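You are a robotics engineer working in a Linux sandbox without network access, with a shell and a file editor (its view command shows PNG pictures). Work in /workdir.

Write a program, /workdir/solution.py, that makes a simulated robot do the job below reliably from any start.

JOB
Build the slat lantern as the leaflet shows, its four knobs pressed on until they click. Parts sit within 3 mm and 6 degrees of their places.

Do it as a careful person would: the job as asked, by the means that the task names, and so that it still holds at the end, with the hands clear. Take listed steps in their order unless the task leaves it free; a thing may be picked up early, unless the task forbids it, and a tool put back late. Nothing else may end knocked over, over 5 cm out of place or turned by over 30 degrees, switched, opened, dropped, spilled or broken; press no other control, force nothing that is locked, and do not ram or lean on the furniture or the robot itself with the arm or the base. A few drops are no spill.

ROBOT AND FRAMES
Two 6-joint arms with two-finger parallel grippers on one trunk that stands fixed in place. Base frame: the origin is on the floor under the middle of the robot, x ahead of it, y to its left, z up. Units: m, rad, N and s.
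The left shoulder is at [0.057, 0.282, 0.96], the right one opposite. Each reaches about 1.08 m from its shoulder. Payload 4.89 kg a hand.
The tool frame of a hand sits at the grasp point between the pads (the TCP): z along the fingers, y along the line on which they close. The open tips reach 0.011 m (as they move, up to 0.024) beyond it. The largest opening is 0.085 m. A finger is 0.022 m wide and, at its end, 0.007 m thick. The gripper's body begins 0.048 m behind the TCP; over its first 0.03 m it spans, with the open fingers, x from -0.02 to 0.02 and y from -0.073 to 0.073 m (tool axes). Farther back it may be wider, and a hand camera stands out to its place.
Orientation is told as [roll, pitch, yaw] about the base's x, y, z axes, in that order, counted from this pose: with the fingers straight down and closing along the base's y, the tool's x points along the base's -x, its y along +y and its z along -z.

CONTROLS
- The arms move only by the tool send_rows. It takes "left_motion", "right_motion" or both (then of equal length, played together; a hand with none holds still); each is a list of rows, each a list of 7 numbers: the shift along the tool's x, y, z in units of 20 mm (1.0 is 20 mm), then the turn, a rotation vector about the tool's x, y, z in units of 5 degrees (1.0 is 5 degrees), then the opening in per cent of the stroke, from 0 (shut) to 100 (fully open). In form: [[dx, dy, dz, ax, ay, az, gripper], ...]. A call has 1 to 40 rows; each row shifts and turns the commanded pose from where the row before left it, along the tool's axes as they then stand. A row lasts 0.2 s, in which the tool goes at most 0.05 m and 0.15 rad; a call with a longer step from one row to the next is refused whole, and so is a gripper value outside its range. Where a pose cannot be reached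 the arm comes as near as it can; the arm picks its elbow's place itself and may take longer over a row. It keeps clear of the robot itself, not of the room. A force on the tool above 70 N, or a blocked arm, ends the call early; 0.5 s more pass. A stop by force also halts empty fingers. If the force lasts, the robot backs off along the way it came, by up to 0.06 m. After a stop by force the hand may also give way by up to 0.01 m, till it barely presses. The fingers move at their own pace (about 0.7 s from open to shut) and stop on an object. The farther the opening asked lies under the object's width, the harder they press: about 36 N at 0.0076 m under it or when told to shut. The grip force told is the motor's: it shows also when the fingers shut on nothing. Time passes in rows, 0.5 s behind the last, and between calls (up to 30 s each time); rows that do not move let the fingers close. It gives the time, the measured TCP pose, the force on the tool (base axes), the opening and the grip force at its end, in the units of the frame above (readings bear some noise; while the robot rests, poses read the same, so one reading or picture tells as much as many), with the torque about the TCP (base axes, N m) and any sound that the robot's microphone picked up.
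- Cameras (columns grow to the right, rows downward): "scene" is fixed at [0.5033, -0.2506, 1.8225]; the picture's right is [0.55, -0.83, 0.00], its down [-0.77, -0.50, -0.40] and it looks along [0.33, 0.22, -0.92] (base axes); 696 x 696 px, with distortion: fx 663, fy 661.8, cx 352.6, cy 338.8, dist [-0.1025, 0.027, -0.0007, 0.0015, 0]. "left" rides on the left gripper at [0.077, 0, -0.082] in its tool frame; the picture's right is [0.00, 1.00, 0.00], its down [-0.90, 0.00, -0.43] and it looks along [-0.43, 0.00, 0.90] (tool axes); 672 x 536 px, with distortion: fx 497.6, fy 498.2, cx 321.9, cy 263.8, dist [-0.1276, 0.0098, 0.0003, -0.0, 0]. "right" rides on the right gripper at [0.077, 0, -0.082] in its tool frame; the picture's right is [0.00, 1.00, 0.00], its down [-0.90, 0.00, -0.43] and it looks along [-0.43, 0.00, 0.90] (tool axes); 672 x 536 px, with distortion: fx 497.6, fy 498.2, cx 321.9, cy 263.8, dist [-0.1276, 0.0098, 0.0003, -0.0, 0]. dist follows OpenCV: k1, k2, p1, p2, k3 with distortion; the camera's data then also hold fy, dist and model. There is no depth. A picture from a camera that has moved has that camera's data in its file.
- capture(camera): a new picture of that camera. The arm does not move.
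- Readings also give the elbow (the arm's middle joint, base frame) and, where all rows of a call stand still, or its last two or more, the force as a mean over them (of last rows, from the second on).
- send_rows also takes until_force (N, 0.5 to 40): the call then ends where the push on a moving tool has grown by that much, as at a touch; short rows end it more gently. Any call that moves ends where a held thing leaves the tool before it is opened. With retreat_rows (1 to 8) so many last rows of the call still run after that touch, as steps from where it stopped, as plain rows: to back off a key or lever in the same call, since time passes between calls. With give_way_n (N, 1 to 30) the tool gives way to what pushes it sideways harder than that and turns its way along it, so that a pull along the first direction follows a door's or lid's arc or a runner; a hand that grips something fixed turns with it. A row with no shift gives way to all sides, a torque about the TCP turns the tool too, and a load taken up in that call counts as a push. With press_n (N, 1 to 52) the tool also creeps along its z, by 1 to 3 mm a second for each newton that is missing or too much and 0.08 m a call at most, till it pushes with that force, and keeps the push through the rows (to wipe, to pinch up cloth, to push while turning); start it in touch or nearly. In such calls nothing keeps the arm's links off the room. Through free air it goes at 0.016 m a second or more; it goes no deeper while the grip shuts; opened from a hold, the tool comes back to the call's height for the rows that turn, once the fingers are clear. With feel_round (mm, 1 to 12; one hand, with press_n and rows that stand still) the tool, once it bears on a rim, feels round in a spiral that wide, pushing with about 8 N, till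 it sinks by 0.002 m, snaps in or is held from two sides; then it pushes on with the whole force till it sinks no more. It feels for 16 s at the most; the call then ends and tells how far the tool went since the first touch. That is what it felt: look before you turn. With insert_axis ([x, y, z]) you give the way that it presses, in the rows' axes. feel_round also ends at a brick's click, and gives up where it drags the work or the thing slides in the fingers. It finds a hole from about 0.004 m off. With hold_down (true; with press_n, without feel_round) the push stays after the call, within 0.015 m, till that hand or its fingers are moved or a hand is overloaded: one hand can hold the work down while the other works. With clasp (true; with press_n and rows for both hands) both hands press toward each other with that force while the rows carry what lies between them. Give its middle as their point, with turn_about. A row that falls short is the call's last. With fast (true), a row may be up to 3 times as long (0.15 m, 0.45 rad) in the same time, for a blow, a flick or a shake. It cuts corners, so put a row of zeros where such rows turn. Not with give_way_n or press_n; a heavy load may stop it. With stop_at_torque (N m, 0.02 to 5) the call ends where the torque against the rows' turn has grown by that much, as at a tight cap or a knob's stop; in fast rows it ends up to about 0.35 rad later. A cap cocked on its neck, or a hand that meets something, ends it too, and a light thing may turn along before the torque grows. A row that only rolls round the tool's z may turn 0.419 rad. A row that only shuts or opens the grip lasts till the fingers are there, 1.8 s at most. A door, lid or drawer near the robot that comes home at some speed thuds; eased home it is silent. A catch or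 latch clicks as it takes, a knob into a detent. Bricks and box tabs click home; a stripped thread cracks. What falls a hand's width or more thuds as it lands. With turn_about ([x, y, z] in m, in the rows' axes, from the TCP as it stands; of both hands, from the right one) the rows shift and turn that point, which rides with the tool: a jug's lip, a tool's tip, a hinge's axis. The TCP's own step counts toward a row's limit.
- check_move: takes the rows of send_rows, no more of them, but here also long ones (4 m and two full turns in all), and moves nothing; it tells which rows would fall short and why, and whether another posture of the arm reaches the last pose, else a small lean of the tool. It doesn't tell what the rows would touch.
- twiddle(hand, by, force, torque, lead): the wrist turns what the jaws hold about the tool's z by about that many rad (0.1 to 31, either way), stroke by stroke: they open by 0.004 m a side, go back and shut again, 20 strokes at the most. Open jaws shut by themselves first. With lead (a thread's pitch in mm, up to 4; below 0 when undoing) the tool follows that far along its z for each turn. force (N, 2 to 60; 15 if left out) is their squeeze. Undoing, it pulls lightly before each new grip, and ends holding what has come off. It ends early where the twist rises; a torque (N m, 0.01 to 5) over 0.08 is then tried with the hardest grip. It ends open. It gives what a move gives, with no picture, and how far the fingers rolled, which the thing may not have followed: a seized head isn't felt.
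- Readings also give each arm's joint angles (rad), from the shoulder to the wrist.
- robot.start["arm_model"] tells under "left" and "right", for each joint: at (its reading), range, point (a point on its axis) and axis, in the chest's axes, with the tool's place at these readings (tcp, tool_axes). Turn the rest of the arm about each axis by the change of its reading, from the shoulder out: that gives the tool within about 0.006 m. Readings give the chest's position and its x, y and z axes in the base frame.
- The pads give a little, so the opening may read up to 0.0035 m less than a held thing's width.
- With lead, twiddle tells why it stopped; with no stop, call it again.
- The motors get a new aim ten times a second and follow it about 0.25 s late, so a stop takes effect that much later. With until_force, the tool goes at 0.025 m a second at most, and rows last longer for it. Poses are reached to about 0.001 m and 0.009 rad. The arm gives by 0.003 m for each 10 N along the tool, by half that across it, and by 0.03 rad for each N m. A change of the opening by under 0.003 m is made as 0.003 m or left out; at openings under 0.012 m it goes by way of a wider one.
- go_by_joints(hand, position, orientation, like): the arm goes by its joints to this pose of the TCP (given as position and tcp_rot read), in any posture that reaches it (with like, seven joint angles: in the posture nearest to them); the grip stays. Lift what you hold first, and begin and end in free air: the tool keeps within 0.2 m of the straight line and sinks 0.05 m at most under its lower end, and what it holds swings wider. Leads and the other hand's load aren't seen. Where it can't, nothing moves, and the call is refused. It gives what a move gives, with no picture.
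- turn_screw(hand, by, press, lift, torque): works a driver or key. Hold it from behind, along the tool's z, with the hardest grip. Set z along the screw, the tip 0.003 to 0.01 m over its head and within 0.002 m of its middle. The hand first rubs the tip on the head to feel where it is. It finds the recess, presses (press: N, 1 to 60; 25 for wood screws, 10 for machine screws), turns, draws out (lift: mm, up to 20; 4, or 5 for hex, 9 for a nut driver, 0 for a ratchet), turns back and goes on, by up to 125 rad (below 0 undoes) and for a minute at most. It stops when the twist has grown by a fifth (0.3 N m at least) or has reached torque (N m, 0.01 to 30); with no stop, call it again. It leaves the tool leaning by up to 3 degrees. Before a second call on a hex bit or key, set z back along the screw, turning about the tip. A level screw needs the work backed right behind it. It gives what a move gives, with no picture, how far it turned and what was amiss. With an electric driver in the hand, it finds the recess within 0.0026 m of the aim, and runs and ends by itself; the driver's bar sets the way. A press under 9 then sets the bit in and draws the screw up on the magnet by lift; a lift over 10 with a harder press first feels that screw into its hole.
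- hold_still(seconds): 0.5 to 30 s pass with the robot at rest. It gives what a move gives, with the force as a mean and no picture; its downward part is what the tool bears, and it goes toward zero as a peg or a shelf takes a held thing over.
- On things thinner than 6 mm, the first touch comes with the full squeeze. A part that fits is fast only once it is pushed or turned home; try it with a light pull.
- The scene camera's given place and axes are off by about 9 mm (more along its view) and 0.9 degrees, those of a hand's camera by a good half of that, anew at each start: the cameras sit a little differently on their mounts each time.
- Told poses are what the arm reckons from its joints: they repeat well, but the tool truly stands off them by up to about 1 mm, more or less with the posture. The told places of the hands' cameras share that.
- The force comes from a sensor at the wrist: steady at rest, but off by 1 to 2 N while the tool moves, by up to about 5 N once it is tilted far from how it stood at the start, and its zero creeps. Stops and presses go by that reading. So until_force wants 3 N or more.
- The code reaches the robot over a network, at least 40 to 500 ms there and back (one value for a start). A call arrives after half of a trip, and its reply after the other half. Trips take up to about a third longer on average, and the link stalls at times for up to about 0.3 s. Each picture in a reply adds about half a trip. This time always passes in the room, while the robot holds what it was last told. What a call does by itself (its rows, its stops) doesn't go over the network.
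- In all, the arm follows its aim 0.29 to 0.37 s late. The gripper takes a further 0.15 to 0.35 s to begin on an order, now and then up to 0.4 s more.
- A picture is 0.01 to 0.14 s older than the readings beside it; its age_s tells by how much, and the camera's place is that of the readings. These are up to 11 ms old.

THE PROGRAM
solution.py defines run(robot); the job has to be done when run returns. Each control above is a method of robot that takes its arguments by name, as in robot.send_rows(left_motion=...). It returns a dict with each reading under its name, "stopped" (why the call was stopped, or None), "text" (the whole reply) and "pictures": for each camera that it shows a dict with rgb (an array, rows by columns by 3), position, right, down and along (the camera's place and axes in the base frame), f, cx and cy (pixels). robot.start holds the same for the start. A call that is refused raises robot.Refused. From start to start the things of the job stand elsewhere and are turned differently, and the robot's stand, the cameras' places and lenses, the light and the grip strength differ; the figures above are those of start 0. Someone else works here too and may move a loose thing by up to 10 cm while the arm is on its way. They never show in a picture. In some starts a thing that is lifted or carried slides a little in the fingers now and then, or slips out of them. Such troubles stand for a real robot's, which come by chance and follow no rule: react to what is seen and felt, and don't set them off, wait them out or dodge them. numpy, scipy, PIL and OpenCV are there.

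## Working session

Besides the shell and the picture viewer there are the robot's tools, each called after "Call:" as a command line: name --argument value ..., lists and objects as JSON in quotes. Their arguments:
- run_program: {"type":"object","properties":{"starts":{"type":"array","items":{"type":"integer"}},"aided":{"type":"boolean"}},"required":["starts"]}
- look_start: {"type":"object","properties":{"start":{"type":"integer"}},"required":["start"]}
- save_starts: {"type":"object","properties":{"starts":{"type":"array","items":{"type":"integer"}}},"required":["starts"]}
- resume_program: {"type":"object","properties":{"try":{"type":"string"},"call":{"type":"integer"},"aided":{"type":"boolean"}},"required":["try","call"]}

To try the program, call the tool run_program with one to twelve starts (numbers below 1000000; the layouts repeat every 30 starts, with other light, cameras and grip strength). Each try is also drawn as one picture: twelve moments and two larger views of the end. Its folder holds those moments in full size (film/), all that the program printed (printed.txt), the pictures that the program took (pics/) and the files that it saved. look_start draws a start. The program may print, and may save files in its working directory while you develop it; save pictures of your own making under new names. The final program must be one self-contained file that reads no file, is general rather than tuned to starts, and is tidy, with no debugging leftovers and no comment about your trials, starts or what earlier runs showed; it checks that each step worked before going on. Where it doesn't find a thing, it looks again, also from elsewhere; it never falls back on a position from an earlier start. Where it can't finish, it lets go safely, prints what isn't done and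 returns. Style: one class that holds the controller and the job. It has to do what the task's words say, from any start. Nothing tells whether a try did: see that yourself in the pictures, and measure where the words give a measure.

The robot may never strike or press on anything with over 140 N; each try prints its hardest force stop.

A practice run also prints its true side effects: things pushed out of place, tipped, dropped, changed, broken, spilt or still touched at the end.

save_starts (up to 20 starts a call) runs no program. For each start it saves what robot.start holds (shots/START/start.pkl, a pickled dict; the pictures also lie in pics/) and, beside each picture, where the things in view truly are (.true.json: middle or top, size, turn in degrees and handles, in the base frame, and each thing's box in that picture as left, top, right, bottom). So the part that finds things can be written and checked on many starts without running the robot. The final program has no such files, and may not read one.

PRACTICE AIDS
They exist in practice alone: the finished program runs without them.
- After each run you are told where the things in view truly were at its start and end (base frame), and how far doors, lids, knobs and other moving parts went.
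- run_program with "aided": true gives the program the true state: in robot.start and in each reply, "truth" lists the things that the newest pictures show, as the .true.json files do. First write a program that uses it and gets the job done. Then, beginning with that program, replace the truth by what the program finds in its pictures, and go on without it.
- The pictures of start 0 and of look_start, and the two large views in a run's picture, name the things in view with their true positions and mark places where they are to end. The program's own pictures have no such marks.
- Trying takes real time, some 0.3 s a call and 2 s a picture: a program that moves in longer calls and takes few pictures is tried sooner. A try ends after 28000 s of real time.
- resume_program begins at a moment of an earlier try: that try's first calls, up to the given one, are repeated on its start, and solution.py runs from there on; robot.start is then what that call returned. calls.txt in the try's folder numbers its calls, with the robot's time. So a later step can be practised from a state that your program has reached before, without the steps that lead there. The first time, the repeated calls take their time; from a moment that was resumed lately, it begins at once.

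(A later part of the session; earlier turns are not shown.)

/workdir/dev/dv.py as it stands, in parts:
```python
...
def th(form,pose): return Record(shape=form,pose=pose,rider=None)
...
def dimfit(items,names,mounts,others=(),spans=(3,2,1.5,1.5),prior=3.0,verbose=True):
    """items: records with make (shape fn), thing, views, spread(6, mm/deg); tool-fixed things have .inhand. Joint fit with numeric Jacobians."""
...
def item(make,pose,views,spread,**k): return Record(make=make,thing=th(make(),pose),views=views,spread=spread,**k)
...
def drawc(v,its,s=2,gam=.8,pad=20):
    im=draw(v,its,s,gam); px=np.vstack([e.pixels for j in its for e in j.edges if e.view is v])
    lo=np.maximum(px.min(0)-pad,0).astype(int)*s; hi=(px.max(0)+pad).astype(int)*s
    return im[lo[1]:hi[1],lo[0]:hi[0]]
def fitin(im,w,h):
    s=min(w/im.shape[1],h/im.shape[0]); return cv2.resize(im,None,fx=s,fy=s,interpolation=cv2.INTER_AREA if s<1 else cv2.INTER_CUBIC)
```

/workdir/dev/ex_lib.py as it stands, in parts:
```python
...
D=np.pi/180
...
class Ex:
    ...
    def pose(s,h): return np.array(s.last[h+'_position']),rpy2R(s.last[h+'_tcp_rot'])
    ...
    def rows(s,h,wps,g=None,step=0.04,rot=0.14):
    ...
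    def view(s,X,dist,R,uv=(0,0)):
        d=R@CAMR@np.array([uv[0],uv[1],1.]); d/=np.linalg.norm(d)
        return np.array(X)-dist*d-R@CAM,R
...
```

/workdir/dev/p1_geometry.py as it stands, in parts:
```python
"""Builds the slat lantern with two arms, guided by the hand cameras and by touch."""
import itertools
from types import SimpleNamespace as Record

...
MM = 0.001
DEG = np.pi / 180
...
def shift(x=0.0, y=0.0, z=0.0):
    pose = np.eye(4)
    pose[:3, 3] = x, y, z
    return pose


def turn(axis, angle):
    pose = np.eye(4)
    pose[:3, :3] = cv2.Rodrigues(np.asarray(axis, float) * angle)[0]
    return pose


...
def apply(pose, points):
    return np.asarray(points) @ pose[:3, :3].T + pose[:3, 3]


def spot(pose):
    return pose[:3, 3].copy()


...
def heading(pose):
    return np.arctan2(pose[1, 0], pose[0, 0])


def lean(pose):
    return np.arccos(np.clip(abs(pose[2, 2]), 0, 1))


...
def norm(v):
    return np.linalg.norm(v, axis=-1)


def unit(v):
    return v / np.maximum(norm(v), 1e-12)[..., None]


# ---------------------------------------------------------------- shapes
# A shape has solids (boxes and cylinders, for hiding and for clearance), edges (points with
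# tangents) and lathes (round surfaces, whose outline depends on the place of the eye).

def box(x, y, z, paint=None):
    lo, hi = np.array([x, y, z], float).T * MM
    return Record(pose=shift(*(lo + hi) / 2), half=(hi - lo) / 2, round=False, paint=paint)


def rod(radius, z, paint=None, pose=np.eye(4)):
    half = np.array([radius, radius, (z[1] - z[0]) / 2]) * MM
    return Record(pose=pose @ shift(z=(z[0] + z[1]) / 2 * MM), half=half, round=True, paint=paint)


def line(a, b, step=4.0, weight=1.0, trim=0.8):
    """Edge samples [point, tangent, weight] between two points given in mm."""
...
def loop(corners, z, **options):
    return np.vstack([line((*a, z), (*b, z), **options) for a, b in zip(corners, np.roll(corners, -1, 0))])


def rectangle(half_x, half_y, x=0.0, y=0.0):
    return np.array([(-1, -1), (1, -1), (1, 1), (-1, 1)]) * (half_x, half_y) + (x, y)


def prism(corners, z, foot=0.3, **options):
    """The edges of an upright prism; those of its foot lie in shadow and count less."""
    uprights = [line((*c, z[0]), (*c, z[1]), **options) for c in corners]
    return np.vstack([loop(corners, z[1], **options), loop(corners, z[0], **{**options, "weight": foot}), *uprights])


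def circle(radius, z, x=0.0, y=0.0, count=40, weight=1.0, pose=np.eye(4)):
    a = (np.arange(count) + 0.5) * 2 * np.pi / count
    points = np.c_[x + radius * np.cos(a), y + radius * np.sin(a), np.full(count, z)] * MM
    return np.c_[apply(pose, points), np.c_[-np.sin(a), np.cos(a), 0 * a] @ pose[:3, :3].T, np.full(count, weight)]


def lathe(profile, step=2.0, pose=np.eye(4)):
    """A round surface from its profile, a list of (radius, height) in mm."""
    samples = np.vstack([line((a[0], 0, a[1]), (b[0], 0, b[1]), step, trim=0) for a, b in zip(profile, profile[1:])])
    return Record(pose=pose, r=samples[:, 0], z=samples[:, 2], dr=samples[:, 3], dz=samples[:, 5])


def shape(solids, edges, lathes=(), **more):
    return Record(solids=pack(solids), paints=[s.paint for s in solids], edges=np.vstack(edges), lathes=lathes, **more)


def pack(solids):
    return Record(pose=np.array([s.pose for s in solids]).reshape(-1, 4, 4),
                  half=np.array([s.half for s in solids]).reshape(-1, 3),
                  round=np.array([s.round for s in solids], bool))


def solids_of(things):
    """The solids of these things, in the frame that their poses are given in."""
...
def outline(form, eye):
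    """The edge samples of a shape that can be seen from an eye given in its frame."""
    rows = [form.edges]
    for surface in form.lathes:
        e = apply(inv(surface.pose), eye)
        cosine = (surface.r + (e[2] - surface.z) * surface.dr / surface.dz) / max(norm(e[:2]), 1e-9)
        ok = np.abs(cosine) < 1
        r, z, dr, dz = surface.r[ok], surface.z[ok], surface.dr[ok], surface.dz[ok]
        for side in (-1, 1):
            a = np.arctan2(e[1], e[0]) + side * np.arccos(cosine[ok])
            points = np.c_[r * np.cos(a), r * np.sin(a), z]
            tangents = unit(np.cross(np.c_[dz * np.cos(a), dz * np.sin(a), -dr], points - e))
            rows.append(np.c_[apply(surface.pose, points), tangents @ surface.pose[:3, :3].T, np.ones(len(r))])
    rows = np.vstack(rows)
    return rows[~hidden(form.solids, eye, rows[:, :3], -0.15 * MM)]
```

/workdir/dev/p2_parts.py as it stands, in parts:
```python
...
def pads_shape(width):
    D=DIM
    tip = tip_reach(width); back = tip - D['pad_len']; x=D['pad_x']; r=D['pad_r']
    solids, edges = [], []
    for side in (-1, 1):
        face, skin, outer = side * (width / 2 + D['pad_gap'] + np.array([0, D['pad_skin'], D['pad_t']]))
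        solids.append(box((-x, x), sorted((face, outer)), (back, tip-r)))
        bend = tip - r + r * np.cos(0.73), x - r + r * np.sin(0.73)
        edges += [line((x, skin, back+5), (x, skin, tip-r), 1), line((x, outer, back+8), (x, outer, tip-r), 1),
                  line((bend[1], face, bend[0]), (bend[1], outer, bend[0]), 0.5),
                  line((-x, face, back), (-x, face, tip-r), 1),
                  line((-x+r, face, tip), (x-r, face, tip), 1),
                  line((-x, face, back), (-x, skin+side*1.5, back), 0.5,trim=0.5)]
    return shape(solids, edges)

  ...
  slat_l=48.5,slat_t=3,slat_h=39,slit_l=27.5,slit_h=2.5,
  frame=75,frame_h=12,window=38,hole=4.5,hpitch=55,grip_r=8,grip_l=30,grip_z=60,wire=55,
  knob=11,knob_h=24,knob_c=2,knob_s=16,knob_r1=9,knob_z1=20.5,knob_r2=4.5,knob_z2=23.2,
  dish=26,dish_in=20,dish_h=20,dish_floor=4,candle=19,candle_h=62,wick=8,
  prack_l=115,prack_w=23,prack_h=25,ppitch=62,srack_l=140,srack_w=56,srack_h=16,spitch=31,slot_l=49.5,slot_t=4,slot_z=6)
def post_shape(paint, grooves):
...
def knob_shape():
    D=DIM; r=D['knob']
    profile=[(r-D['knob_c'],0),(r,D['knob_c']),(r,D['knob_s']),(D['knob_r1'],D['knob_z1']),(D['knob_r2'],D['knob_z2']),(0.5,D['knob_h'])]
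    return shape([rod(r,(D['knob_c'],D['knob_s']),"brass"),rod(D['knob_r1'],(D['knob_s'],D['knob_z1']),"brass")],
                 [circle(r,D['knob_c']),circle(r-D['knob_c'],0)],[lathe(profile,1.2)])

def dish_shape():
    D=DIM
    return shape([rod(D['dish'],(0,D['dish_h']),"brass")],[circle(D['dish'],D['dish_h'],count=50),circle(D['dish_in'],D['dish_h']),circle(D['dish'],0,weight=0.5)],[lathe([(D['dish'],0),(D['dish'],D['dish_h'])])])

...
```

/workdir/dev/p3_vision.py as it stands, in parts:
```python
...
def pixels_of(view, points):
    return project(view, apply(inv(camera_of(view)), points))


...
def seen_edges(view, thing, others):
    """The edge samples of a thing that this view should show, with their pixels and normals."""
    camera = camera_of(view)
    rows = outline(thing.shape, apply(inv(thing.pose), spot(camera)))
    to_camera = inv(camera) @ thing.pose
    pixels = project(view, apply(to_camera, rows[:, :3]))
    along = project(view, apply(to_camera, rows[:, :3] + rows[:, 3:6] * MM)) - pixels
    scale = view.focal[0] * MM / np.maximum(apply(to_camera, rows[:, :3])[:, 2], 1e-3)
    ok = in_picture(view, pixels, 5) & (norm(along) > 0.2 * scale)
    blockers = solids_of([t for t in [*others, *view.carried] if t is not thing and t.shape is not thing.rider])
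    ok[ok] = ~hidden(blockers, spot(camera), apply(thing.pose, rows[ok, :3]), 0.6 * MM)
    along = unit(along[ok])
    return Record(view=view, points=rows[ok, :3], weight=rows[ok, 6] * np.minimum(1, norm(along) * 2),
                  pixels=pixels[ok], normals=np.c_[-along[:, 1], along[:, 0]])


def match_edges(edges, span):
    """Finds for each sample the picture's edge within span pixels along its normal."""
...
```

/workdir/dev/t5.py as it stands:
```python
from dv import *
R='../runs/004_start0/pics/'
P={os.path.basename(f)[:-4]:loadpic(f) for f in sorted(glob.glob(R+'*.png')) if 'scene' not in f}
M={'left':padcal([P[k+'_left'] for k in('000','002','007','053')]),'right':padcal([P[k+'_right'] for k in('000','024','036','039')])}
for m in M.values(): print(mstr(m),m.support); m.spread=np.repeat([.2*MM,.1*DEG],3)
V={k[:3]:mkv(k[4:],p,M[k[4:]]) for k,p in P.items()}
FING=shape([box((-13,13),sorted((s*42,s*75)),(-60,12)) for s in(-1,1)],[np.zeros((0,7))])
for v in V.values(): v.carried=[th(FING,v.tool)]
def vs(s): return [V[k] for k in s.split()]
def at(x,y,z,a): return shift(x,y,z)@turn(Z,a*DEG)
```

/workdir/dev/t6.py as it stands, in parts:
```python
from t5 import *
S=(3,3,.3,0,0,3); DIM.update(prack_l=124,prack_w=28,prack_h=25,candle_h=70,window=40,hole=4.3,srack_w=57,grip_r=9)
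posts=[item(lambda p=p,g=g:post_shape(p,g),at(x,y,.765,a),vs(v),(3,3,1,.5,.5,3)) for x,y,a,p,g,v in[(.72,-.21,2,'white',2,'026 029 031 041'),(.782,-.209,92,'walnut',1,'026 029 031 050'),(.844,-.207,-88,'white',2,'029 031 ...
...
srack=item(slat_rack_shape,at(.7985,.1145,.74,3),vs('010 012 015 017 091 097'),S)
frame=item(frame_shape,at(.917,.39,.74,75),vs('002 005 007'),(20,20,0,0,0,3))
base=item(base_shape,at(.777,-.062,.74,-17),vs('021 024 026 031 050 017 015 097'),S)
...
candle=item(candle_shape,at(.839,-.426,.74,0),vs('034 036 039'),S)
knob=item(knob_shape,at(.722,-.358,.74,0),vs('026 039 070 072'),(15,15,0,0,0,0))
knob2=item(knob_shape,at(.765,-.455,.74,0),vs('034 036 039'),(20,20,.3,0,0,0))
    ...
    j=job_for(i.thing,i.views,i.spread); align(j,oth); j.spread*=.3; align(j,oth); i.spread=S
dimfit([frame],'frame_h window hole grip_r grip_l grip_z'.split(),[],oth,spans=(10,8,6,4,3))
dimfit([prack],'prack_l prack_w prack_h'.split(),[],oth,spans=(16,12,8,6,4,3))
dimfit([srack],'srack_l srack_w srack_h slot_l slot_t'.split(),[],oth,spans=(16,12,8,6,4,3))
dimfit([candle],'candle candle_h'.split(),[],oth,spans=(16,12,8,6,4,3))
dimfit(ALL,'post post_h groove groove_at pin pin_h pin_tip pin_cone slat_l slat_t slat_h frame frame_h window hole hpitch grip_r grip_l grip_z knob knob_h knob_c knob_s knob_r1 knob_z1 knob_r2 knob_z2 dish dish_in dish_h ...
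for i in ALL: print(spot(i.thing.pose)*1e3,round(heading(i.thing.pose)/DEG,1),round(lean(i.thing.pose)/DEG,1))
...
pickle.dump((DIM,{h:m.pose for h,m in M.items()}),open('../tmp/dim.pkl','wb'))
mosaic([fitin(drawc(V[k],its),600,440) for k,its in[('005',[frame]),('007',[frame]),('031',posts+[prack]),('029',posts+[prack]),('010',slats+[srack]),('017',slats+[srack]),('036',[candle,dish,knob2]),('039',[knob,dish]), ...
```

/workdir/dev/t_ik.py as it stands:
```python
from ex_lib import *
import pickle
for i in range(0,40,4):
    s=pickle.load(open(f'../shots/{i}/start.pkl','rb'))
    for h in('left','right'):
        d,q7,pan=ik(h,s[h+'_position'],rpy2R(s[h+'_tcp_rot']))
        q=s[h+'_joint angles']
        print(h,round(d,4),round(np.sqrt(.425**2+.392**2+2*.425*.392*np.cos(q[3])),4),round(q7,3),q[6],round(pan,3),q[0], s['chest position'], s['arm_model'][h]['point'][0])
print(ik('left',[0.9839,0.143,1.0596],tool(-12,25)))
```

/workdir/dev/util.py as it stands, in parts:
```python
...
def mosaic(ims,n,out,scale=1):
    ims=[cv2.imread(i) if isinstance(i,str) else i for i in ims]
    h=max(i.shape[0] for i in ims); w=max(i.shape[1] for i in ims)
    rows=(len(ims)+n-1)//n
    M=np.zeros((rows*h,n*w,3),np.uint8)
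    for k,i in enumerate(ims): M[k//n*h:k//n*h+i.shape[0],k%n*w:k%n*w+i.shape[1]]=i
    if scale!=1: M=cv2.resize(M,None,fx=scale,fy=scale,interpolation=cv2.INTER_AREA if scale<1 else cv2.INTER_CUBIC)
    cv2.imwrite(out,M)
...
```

View /workdir/tmp/a.png

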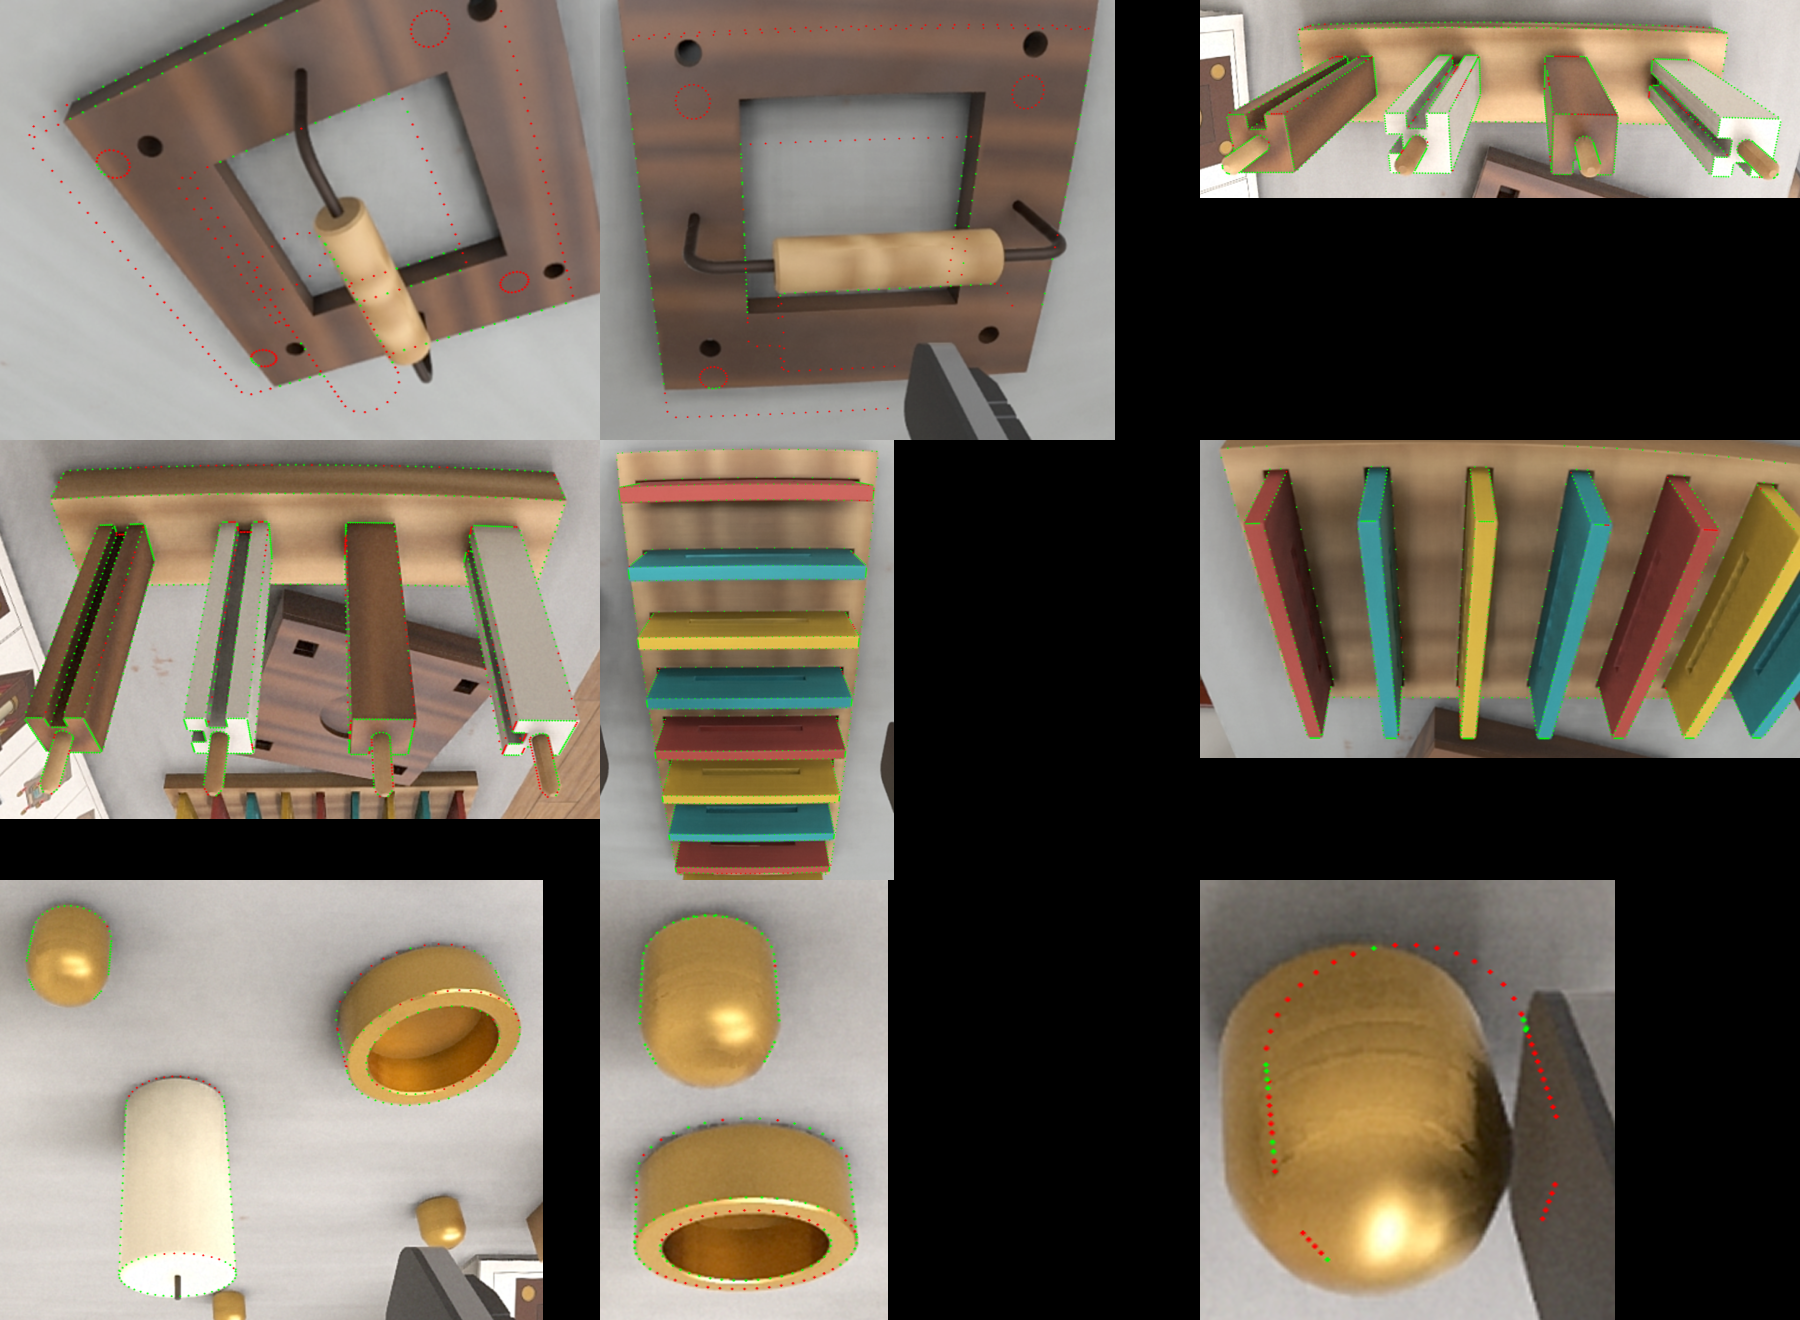

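```bash
cd /workdir/dev; python - <<'E'
s=open('p1_geometry.py').read()
a=s.index("def lathe("); b=s.index("def shape(")
s=s[:a]+'''def lathe(profile, step=2.0, pose=np.eye(4)):
    """A round surface from its profile, a list of (radius, height) in mm."""
    profile = np.array(profile, float)
    samples = np.vstack([line((a[0], 0, a[1]), (b[0], 0, b[1]), step, trim=0) for a, b in zip(profile, profile[1:])])
    normals = unit(np.diff(profile, axis=0))[:, ::-1] * (1, -1)
    return Record(pose=pose, r=samples[:, 0], z=samples[:, 2], dr=samples[:, 3], dz=samples[:, 5],
                  bends=[(circle(*bend), below, above) for bend, below, above in zip(profile[1:-1], normals, normals[1:])])


'''+s[b:]
s=s.replace('''            rows.append(np.c_[apply(surface.pose, points), tangents @ surface.pose[:3, :3].T, np.ones(len(r))])
''','''            found.append(np.c_[points, tangents, np.ones(len(r))])
        for ring, below, above in surface.bends:
            sight = np.c_[((e - ring[:, :3])[:, :2] * unit(ring[:, :2])).sum(1), e[2] - ring[:, 2]]
            found.append(ring[(sight @ below) * (sight @ above) < 0])
        found = np.vstack(found)
        rows.append(np.c_[apply(surface.pose, found[:, :3]), found[:, 3:6] @ surface.pose[:3, :3].T, found[:, 6]])
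''').replace("        for side in (-1, 1):\n            a = np.arctan2(e[1]","        found = []\n        for side in (-1, 1):\n            a = np.arctan2(e[1]")
open('p1_geometry.py','w').write(s)
s=open('p2_parts.py').read()
s=s.replace("[circle(r,D['knob_c']),circle(r-D['knob_c'],0)]","[circle(r-D['knob_c'],0)]").replace("circle(D['dish_in'],D['dish_h'])","circle(D['dish_in'],D['dish_h2'])").replace("dish_floor=4","dish_h2=20")
open('p2_parts.py','w').write(s)
s=open('t6.py').read()
s=s.replace("at(.917,.39,.74,75),vs('002 005 007'),(20,20,0,0,0,3)","at(.878,.402,.74,75),vs('002 005 007'),(8,8,0,0,0,1)").replace("026 039 070 072","026 039 070").replace("('072',[knob])","('070',[knob])").replace("dish_h candle","dish_h dish_h2 candle").replace("grip_r=9","grip_r=8")
s=s.replace("spans=(10,8,6,4,3))\ndimfit([prack]","spans=(20,14,10,8,6,4,3))\ndimfit([prack]")
s=s[:s.index("mosaic(")]+"mosaic([fitin(drawc(V[k],its),600,440) for k,its in[('005',[frame]),('007',[frame]),('039',[knob]),('070',[knob])]],2,'../tmp/a.png')\n"
open('t6.py','w').write(s)
E
time python t6.py | sed -n '3,4p;11,12p;19p'
```

```text
frame_h=12.39(0.18) window=40.07(0.04) hole=4.21(0.04) grip_r=9.23(0.07) grip_l=30.94(0.26) grip_z=57.52(0.20)
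rms 0.34 inl 0.87
post=11.84(0.01) post_h=120.00(0.19) groove=3.80(0.03) groove_at=5.89(0.06) pin=3.50(0.02) pin_h=25.84(0.98) pin_tip=1.28(0.62) pin_cone=3.65(0.98) slat_l=48.15(0.03) slat_t=2.83(0.01) slat_h=38.96(0.33) frame=74.88(0.05) frame_h=12.24(0.19) window=39.98(0.05) hole=4.21(0.04) hpitch=54.90(0.05) grip_r=9.37(0.10) grip_l=31.26(0.29) grip_z=57.11(0.23) knob=10.93(0.03) knob_h=24.00(1.50) knob_c=1.91(0.23) knob_s=15.49(0.31) knob_r1=8.50(0.16) knob_z1=20.95(0.30) knob_r2=5.31(0.66) knob_z2=23.24(0.44) dish=25.90(0.04) dish_in=19.91(0.07) dish_h=19.51(0.24) dish_h2=19.45(0.25) candle=18.81(0.06) candle_h=67.66(0.26) prack_l=124.76(0.10) prack_w=27.86(0.03) prack_h=25.78(0.21) srack_l=139.81(0.08) srack_w=56.88(0.04) srack_h=15.37(0.16) slot_l=49.64(0.15) slot_t=4.18(0.07) socket=6.50(0.02) recess=26.82(0.07)
rms 0.21 inl 0.89
[879.45 401.08 740.03] 75.0 0.0
real	0m18.941s
user	0m20.815s
sys	0m0.356s
```

View /workdir/tmp/a.png

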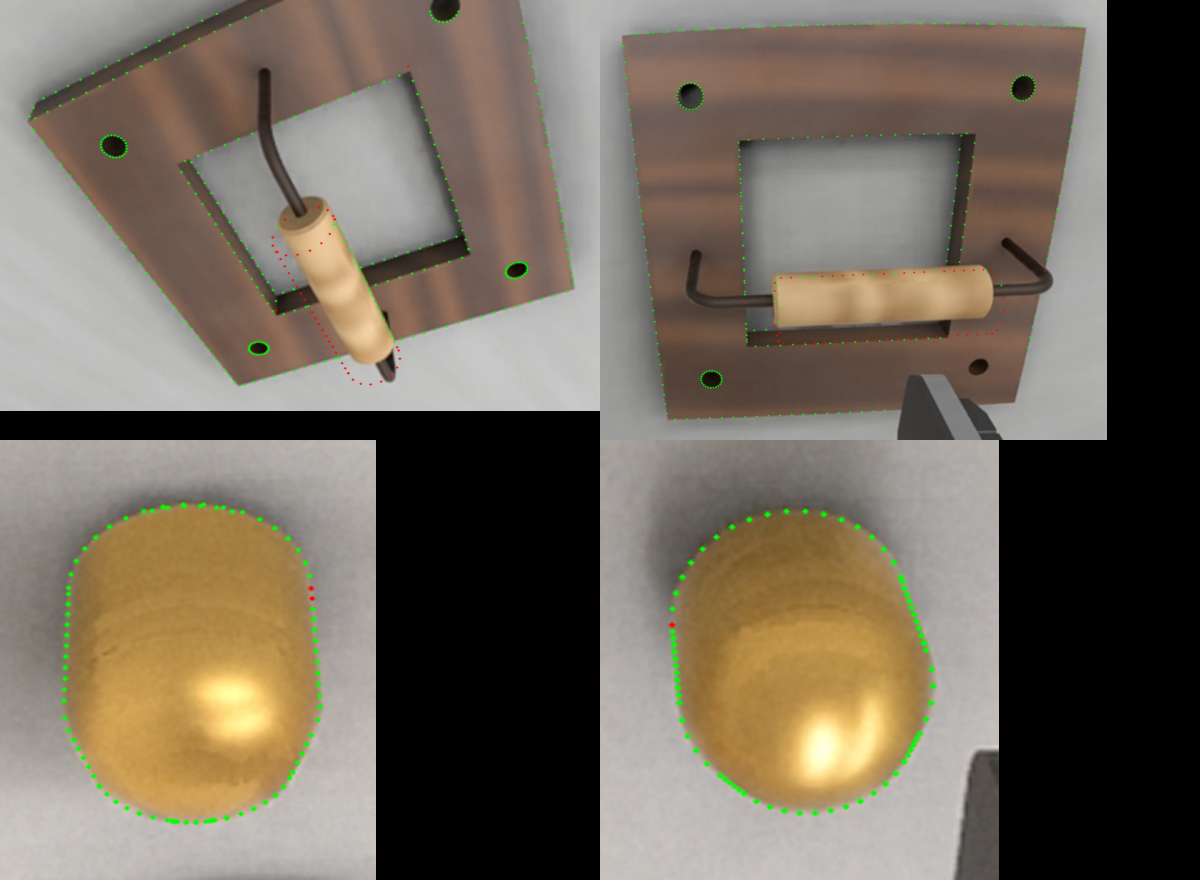

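```bash
cd /workdir/dev; sed -i 's/grip_r=8)/grip_r=8,grip_z=50)/' t6.py; python t6.py | sed -n '3,4p;11,12p' | grep -o 'grip_[a-z]*=[0-9.]*' | tail -3; cat > t7.py <<'E'
from t5 import *
D,mp=pickle.load(open('../tmp/dim.pkl','rb')); DIM.update(D)
for h in M: M[h].pose=mp[h]
def TL(p,yaw,tilt=0): return shift(*p)@turn(Z,yaw*DEG)@turn(Y,-tilt*DEG)@turn(Y,np.pi)
T1=TL((.68,-.08,1.1),2); T2=TL((.68,-.08,1.1),92); T3=TL((.68,-.12,1.08),90,60); T4=TL((.68,-.12,1.08),90,0)
def inhand(T): return T@inv(TL((.72,-.21,.873),2))@at(.7196,-.21,.7659,1.8)
its=[item(lambda:post_shape('w',2),inhand(T1),vs('053 055'),(2,2,2,1,1,1)),item(lambda:post_shape('w',2),inhand(T2),vs('058 060'),(2,2,2,1,1,1))]
for i in its: i.others=[th(shape([box((-25,25),(-75,75),(-100,25))],[np.zeros((0,7))]),T1 if i is its[0] else T2)]
dimfit(its,['tenon','tenon_h','post'],[],spans=(10,8,6,4,3,2,1.5))
def grid(v,T,plane):
    im=cv2.resize((255*(v.rgb[:,:,::-1]/255.)**.55).astype(np.uint8),None,fx=2,fy=2,interpolation=cv2.INTER_CUBIC)
    for a in range(-120,121,20):
        for z in range(-140,41,20):
            p=np.array([a,0,z] if plane=='x' else [0,a,z])*MM
            q=pixels_of(v,apply(T,p[None]))[0]*2
            cv2.circle(im,tuple(q.astype(int)),3,(0,0,255) if a==0 or z==0 else (0,255,0),-1)
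    return im
mosaic([grid(V['055'],T1,'x')[450:,230:1100],grid(V['058'],T2,'y')[450:,230:1100],grid(V['082'],T4,'y')[200:,150:1200][:, 50:920],grid(V['079'],T3,'x')[200:,230:1100]],2,'../tmp/a.png',.9)
E
python t7.py | tail -2
```

```text
grip_r=7.94
grip_l=31.33
grip_z=50.28
tenon=6.03(0.08) tenon_h=17.05(0.16) post=11.80(0.06)
rms 0.27 inl 0.85
```

View /workdir/tmp/a.png

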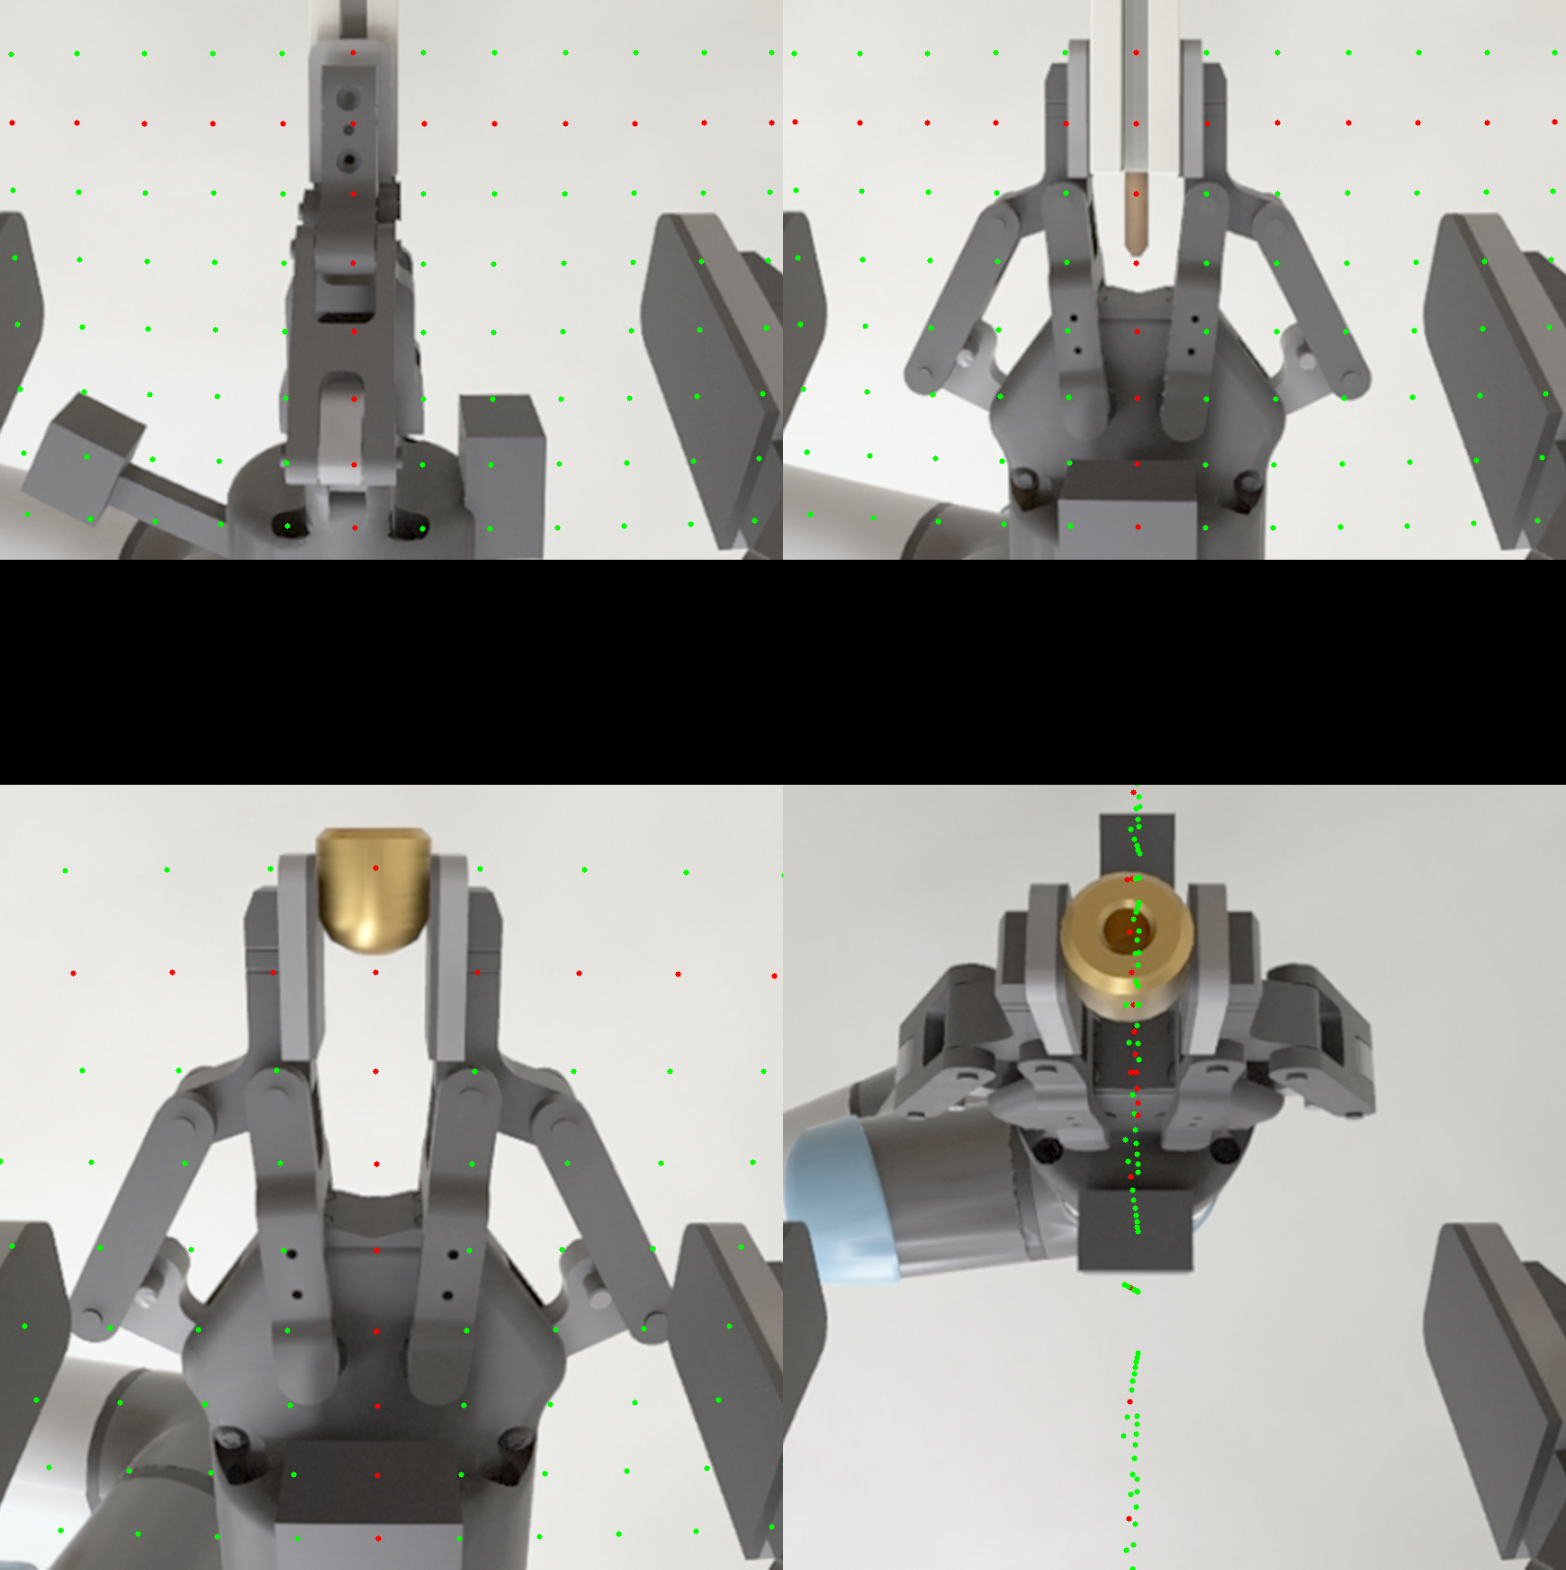

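```bash
cd /workdir/dev; mkdir -p old; cp p2_parts.py old/p2_param.py; cp p3_vision.py old/; cp dv.py old/; mv t[1-7].py t_ik.py ex[1-3].py old/
python - <<'E'
s=open('p1_geometry.py').read()
a=s.index("def shape("); b=s.index("def pack(")
s=s[:a]+'''def balls_in(solid, largest):
    """Balls [centre, radius] that fill a solid's outer layer."""
    radius = min(solid.half.min(), largest)
    core = solid.half - radius
    axes = [np.linspace(-c, c, int(np.ceil(2 * c / max(1.7 * radius, 6 * MM) - 1e-6)) + 1) for c in core]
    centres = np.array(list(itertools.product(*axes)))
    centres = centres[(np.abs(centres) > core - 1e-6).any(1)]
    if solid.round:
        centres[:, :2] = unit(centres[:, :2]) * np.abs(centres[:, :2]).max(1, keepdims=True)
    return np.c_[apply(solid.pose, centres), np.full(len(centres), radius)]


def shape(solids, edges=(), lathes=(), ball=8 * MM):
    balls = [balls_in(solid, ball) for solid in solids]
    return Record(solids=pack(solids), paints=[solid.paint for solid in solids], lathes=lathes,
                  edges=np.vstack([np.zeros((0, 7)), *edges]), balls=np.vstack(balls),
                  ball_paints=np.repeat([str(solid.paint) for solid in solids], [len(b) for b in balls]))


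'''+s[b:]
s=s.replace('''# A shape has solids (boxes and cylinders, for hiding and for clearance), edges (points with
# tangents) and lathes (round surfaces, whose outline depends on the place of the eye).''','''# A shape has solids (boxes and cylinders) and balls that fill them, for hiding and clearance;
# edges (points with tangents); and lathes (round surfaces, whose outline depends on the eye).''')
s=s.replace('''def box(x, y, z, paint=None):
    lo, hi = np.array([x, y, z], float).T * MM
    return Record(pose=shift(*(lo + hi) / 2),''','''def box(x, y, z, paint=None, pose=np.eye(4)):
    lo, hi = np.sort(np.array([x, y, z], float)).T * MM
    return Record(pose=pose @ shift(*(lo + hi) / 2),''')
s=s.replace("import itertools\n","import functools\nimport itertools\n")
open('p1_geometry.py','w').write(s)
E
cat > p2_parts.py <<'E'


# ---------------------------------------------------------------- the parts
# Shapes are given in mm. Each has its origin in the middle of its foot, a post at its shoulder.

TABLE_TOP = 0.74
BASE_TOP = 28 * MM
RECESS_DEPTH = 4 * MM
DISH_FLOOR = 4 * MM
POST_TOP = 120 * MM
TENON = 17 * MM
PIN = 26 * MM
GROOVE_FLOOR = 6 * MM
SLAT_HEIGHT = 39 * MM
FRAME_TOP = 12 * MM
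SOCKETS = rectangle(55, 55)
POST_PLACES = [shift(x * MM, 0, 26 * MM) for x in (-93, -31, 31, 93)]
SLAT_PLACES = [shift(31 * k * MM, 0, 6 * MM) @ turn(Z, 90 * DEG) for k in range(-4, 5)]
LAYERS = "red", "yellow", "teal"


def base_shape():
    return shape([box((-75, 75), (-75, 75), (0, 28), "walnut")],
                 [prism(rectangle(74.9, 74.9), (0, 28), step=6), circle(26.85, 28, weight=0.5),
                  *[loop(rectangle(6.5, 6.5, *centre), 28, step=1.5, weight=2) for centre in SOCKETS]])


def post_shape(paint, grooves):
    """A post with a groove in its +x face and, if it has two, one in its +y face."""
    p, g, b, top = 11.85, 3.8, 5.9, 120
    corners = [(-p, -p), (p, -p), (p, -g), (b, -g), (b, g), (p, g), (p, p)]
    plan = [((-p, b), (-p, b)), ((b, p), (-p, -g)), ((b, p), (g, p))]
    if grooves == 2:
        corners += [(g, p), (g, b), (-g, b), (-g, p)]
        plan += [((-p, -g), (b, p)), ((g, b), (b, p))]
    else:
        plan += [((-p, b), (b, p))]
    corners = np.array(corners + [(-p, p)])
    solids = [box(x, y, (0, top), paint) for x, y in plan]
    solids += [box((-6, 6), (-6, 6), (-17, 0), "beech"), rod(3.5, (top, 146), "beech")]
    edges = [loop(corners, top, step=1.2, trim=0.6), loop(corners, 0, step=1.2, trim=0.6, weight=0.7),
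             *[line((*c, 0), (*c, top), weight=1 if np.abs(c).min() == p else 0.4) for c in corners],
             prism(rectangle(6, 6), (0, -17), foot=0.1, step=2, weight=0.5), circle(3.5, top, count=16, weight=0.5)]
    return shape(solids, edges, [lathe([(3.5, top), (3.5, 142.4), (1.3, 146)], 1.3)])


def slat_shape(paint):
    l, t, h = 48.2, 2.85, 39
    edges = [line((-l, y, z), (l, y, z), 3) for y in (-t, t) for z in (0, h)]
    edges += [line((x, -t, z), (x, t, z), 0.6) for x in (-l, l) for z in (0, h)]
    edges += [line((*c, 0), (*c, h), 2.5) for c in rectangle(l, t)]
    return shape([box((-l, l), (-t, t), (0, h), paint)], edges)


def frame_shape():
    """The top frame; its handle runs along x."""
    handle = shift(z=50 * MM) @ turn(Y, 90 * DEG)
    solids = [box(x, y, (0, 12), "walnut") for s in (-1, 1) for x, y in (((-75, 75), (40 * s, 75 * s)), ((40 * s, 75 * s), (-40, 40)))]
    solids += [rod(8, (-31.5, 31.5), "beech", handle), rod(2, (-55, 55), None, handle),
               *[rod(2, (12, 50), None, shift(x * MM)) for x in (-55, 55)]]
    edges = [prism(rectangle(74.9, 74.9), (0, 12), step=5), prism(rectangle(40, 40), (0, 12), step=5),
             *[circle(4.2, 12, *centre, count=24) for centre in SOCKETS],
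             *[circle(8, z, count=16, weight=0.5, pose=handle) for z in (-31.3, 31.3)]]
    return shape(solids, edges, [lathe([(8, -31), (8, 31)], 3, handle)])


def knob_shape():
    profile = [(9, 0), (10.93, 1.9), (10.93, 15.5), (8.5, 21), (5.3, 23.2), (0.5, 24)]
    return shape([rod(9, (0, 20), "brass"), rod(10.93, (1.9, 15.5), "brass"), rod(5.3, (20, 23.3), "brass")],
                 [circle(9, 0)], [lathe(profile, 1.2)], 5 * MM)


def dish_shape():
    return shape([rod(25.9, (0, 19.5), "brass")], [circle(25.9, 19.5, count=50), circle(19.9, 19.5), circle(25.6, 0.3, weight=0.5)],
                 [lathe([(25.9, 1), (25.9, 19)])])


def candle_shape():
    return shape([rod(18.8, (0, 68.5), "wax"), rod(1, (68.5, 77))], [circle(18.7, 68.5, weight=0.7), circle(18.7, 0.8, weight=0.5)],
                 [lathe([(18.8, 1), (18.8, 68)], 3)])


def post_rack_shape():
    return shape([box((-125, 125), (-28, 28), (0, 26), "beech")], [prism(rectangle(124.8, 27.9), (0, 25.8))])


def slat_rack_shape():
    return shape([box((-140, 140), (-57, 57), (0, 16), "beech")], [prism(rectangle(139.8, 56.9), (0, 15.7))], ball=12 * MM)


def leaflet_shape():
    """A board that leans back along +x from its lower edge, on a prop."""
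    board = turn(Y, LEAF['lean'] * DEG)
    w, h = LEAF['w'], LEAF['h']
    prop = shift(LEAF['back'] * MM) @ turn(Y, -LEAF['prop'] * DEG)
    corners = apply(board, np.array([(0, -w, 0), (0, w, 0), (0, w, h), (0, -w, h)]))
    return shape([box((0, 3), (-w, w), (0, h), "paper", board), box((-3, 0), (-w, w), (0, LEAF['ph']), "paper", prop)],
                 [line(a, b, 8) for a, b in zip(corners, np.roll(corners, -1, 0))], ball=0.02)


def table_shape():
    """The table, from the middle of its near edge, and the wall beside its right end."""
    return shape([box((0, 700), (-700, 700), (-100, 0))],
                 [line((0, -690, 0), (0, 690, 0), 15), line((10, 700, 0), (500, 700, 0), 8), line((10, -700, 0), (500, -700, 0), 8)], ball=1)


def tip_reach(width):
    """How far the fingertips stand out beyond the TCP at this opening."""
    return np.sqrt((57.15 * MM) ** 2 - (width / 2 - 5.67 * MM) ** 2) - 32.66 * MM


@functools.lru_cache(256)
def gripper_shape(width):
    """The gripper in its tool frame, with the edges of the finger pads."""
    tip = tip_reach(width) / MM
    solids = [box((-19, 19), (-24, 24), (-48, -66)), box((-19, 19), (-43, 43), (-66, -97)),
              box((-54, -35), (-18, 18), (-84, -130)), box((-13, 13), (-13, 13), (-26, 0), pose=CAMERA_MOUNT),
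              box((-5, 5), (-2, 50), (-26, -15), pose=CAMERA_MOUNT)]
    edges = []
    for side in (-1, 1):
        face, skin, outer, spine, knuckle = side * (width / 2 / MM + np.array([0.05, 1.65, 6.65, 13, 32]))
        solids += [box((-11, 11), (face, outer), (tip - 37.7, tip - 2)), box((-8, 8), (face, outer), (tip - 6.6, tip)),
                   box((-7.5, 7.5), (outer, spine), (tip - 40, tip - 6.5)), box((-13, 13), (face + side, spine + side * 2), (tip - 39, -55)),
                   box((-13, 13), (spine, knuckle), (tip - 42, tip - 56))]
        top, foot = np.array([knuckle - side * 5, tip - 51]), np.array([side * 62, -78])
        slant = turn(X, np.arctan2(*(top - foot) * (-1, 1)))
        solids.append(box((-14, 14), (-7, 7), (-7, norm(top - foot) + 3), pose=shift(0, *foot * MM) @ slant))
        edges += [line((11, skin, tip - 32.7), (11, skin, tip - 4.8), 1), line((11, outer, tip - 29.7), (11, outer, tip - 4.8), 1),
                  line((9.4, face, tip - 1.22), (9.4, outer, tip - 1.22), 0.5), line((-11, face, tip - 37.66), (-11, face, tip - 4.8), 1),
                  line((-6.2, face, tip), (6.2, face, tip), 1), line((-11, face, tip - 37.66), (-11, skin + side * 1.5, tip - 37.66), 0.5, trim=0.5)]
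    return shape(solids, edges, ball=9 * MM)


LEAF = dict(lean=35, w=213.5, h=300, back=250, prop=18, ph=250)
CAMERA_MOUNT = shift(0.077, 0, -0.082) @ turn(Y, -25.5 * DEG) @ turn(Z, 90 * DEG)
LYING = turn(Y, 90 * DEG)


def kind(form, rests, turns, grips=()):
    """A kind of thing: the ways it can rest on a surface, each with how often it is the same in a full turn."""
    return Record(shape=form, rests=list(zip(rests, turns)), grips=grips)


def post_kind(paint, grooves):
    return kind(post_shape(paint, grooves), [shift(-60 * MM, 0, 12 * MM) @ LYING @ turn(Z, k * 90 * DEG) for k in range(4)], [1] * 4)


def slat_kind(paint):
    return kind(slat_shape(paint), [shift(0, 19.5 * MM, 3 * MM) @ turn(X, 90 * DEG), np.eye(4)], [2, 2])


KINDS = {
    "leaflet": kind(leaflet_shape(), [np.eye(4)], [1]),
    "base": kind(base_shape(), [np.eye(4)], [4]),
    "frame": kind(frame_shape(), [np.eye(4)], [2]),
    "post rack": kind(post_rack_shape(), [np.eye(4)], [2]),
    "slat rack": kind(slat_rack_shape(), [np.eye(4)], [2]),
    "dish": kind(dish_shape(), [np.eye(4)], [np.inf]),
    "candle": kind(candle_shape(), [np.eye(4), shift(-34 * MM, 0, 19 * MM) @ LYING], [np.inf, 1]),
    "knob": kind(knob_shape(), [np.eye(4), shift(-11 * MM, 0, 11 * MM) @ LYING], [np.inf, 1]),
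    "corner post": post_kind("white", 2),
    "door post": post_kind("walnut", 1),
    **{f"{paint} slat": slat_kind(paint) for paint in LAYERS},
}


class_free = None
E
sed -i '$d' p2_parts.py
cat >> p2_parts.py <<'E'
def new_thing(name, pose):
    return Record(name=name, shape=KINDS[name].shape, pose=pose)
E
python - <<'E'
s=open('p3_vision.py').read()
s=s.replace("blockers = solids_of([t for t in [*others, *view.carried] if t is not thing and t.shape is not thing.rider])","blockers = solids_of([t for t in [*others, view.gripper] if t is not thing])")
open('p3_vision.py','w').write(s)
E
cat > dv.py <<'E'
import sys,os,glob,pickle,json,time
for f in sorted(glob.glob('/workdir/dev/p[0-9]_*.py')): exec(compile(open(f).read(),f,'exec'))
from util import mosaic,loadpic,onz
np.set_printoptions(precision=2,suppress=True,linewidth=200)
def draw(view,things,s=2,gam=1,others=None):
    im=cv2.resize((255*(view.rgb[:,:,::-1]/255.)**gam).astype(np.uint8),None,fx=s,fy=s,interpolation=cv2.INTER_CUBIC)
    for t in things:
        e=seen_edges(view,t,things if others is None else others)
        if not len(e.points): continue
        match_edges(e,1.5)
        for q,m,tr in zip(e.pixels,e.offset,e.trust):
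            cv2.circle(im,tuple(int(v) for v in np.round(((q+.5)*s-.5)*8)),8,(0,255,0) if abs(m)<1 and tr>0.1 else (0,0,255),-1,cv2.LINE_AA,3)
    return im
def ps(T): return '%s yaw %.1f lean %.1f'%(np.round(spot(T)*1e3,1),heading(T)/DEG,lean(T)/DEG)
E
python -c "
from dv import *
print(CAMERA_MOUNT); print({k:len(v.shape.balls) for k,v in KINDS.items()}, len(gripper_shape(.03).balls))"; cat p3_vision.py | head -5
```

```text
[[ 0.   -0.9  -0.43  0.08]
 [ 1.    0.    0.    0.  ]
 [ 0.   -0.43  0.9  -0.08]
 [ 0.    0.    0.    1.  ]]
{'leaflet': 6768, 'base': 242, 'frame': 222, 'post rack': 152, 'slat rack': 189, 'dish': 32, 'candle': 45, 'knob': 39, 'corner post': 211, 'door post': 190, 'red slat': 119, 'yellow slat': 119, 'teal slat': 119} 245


# ---------------------------------------------------------------- pictures

def project(view, points):
```

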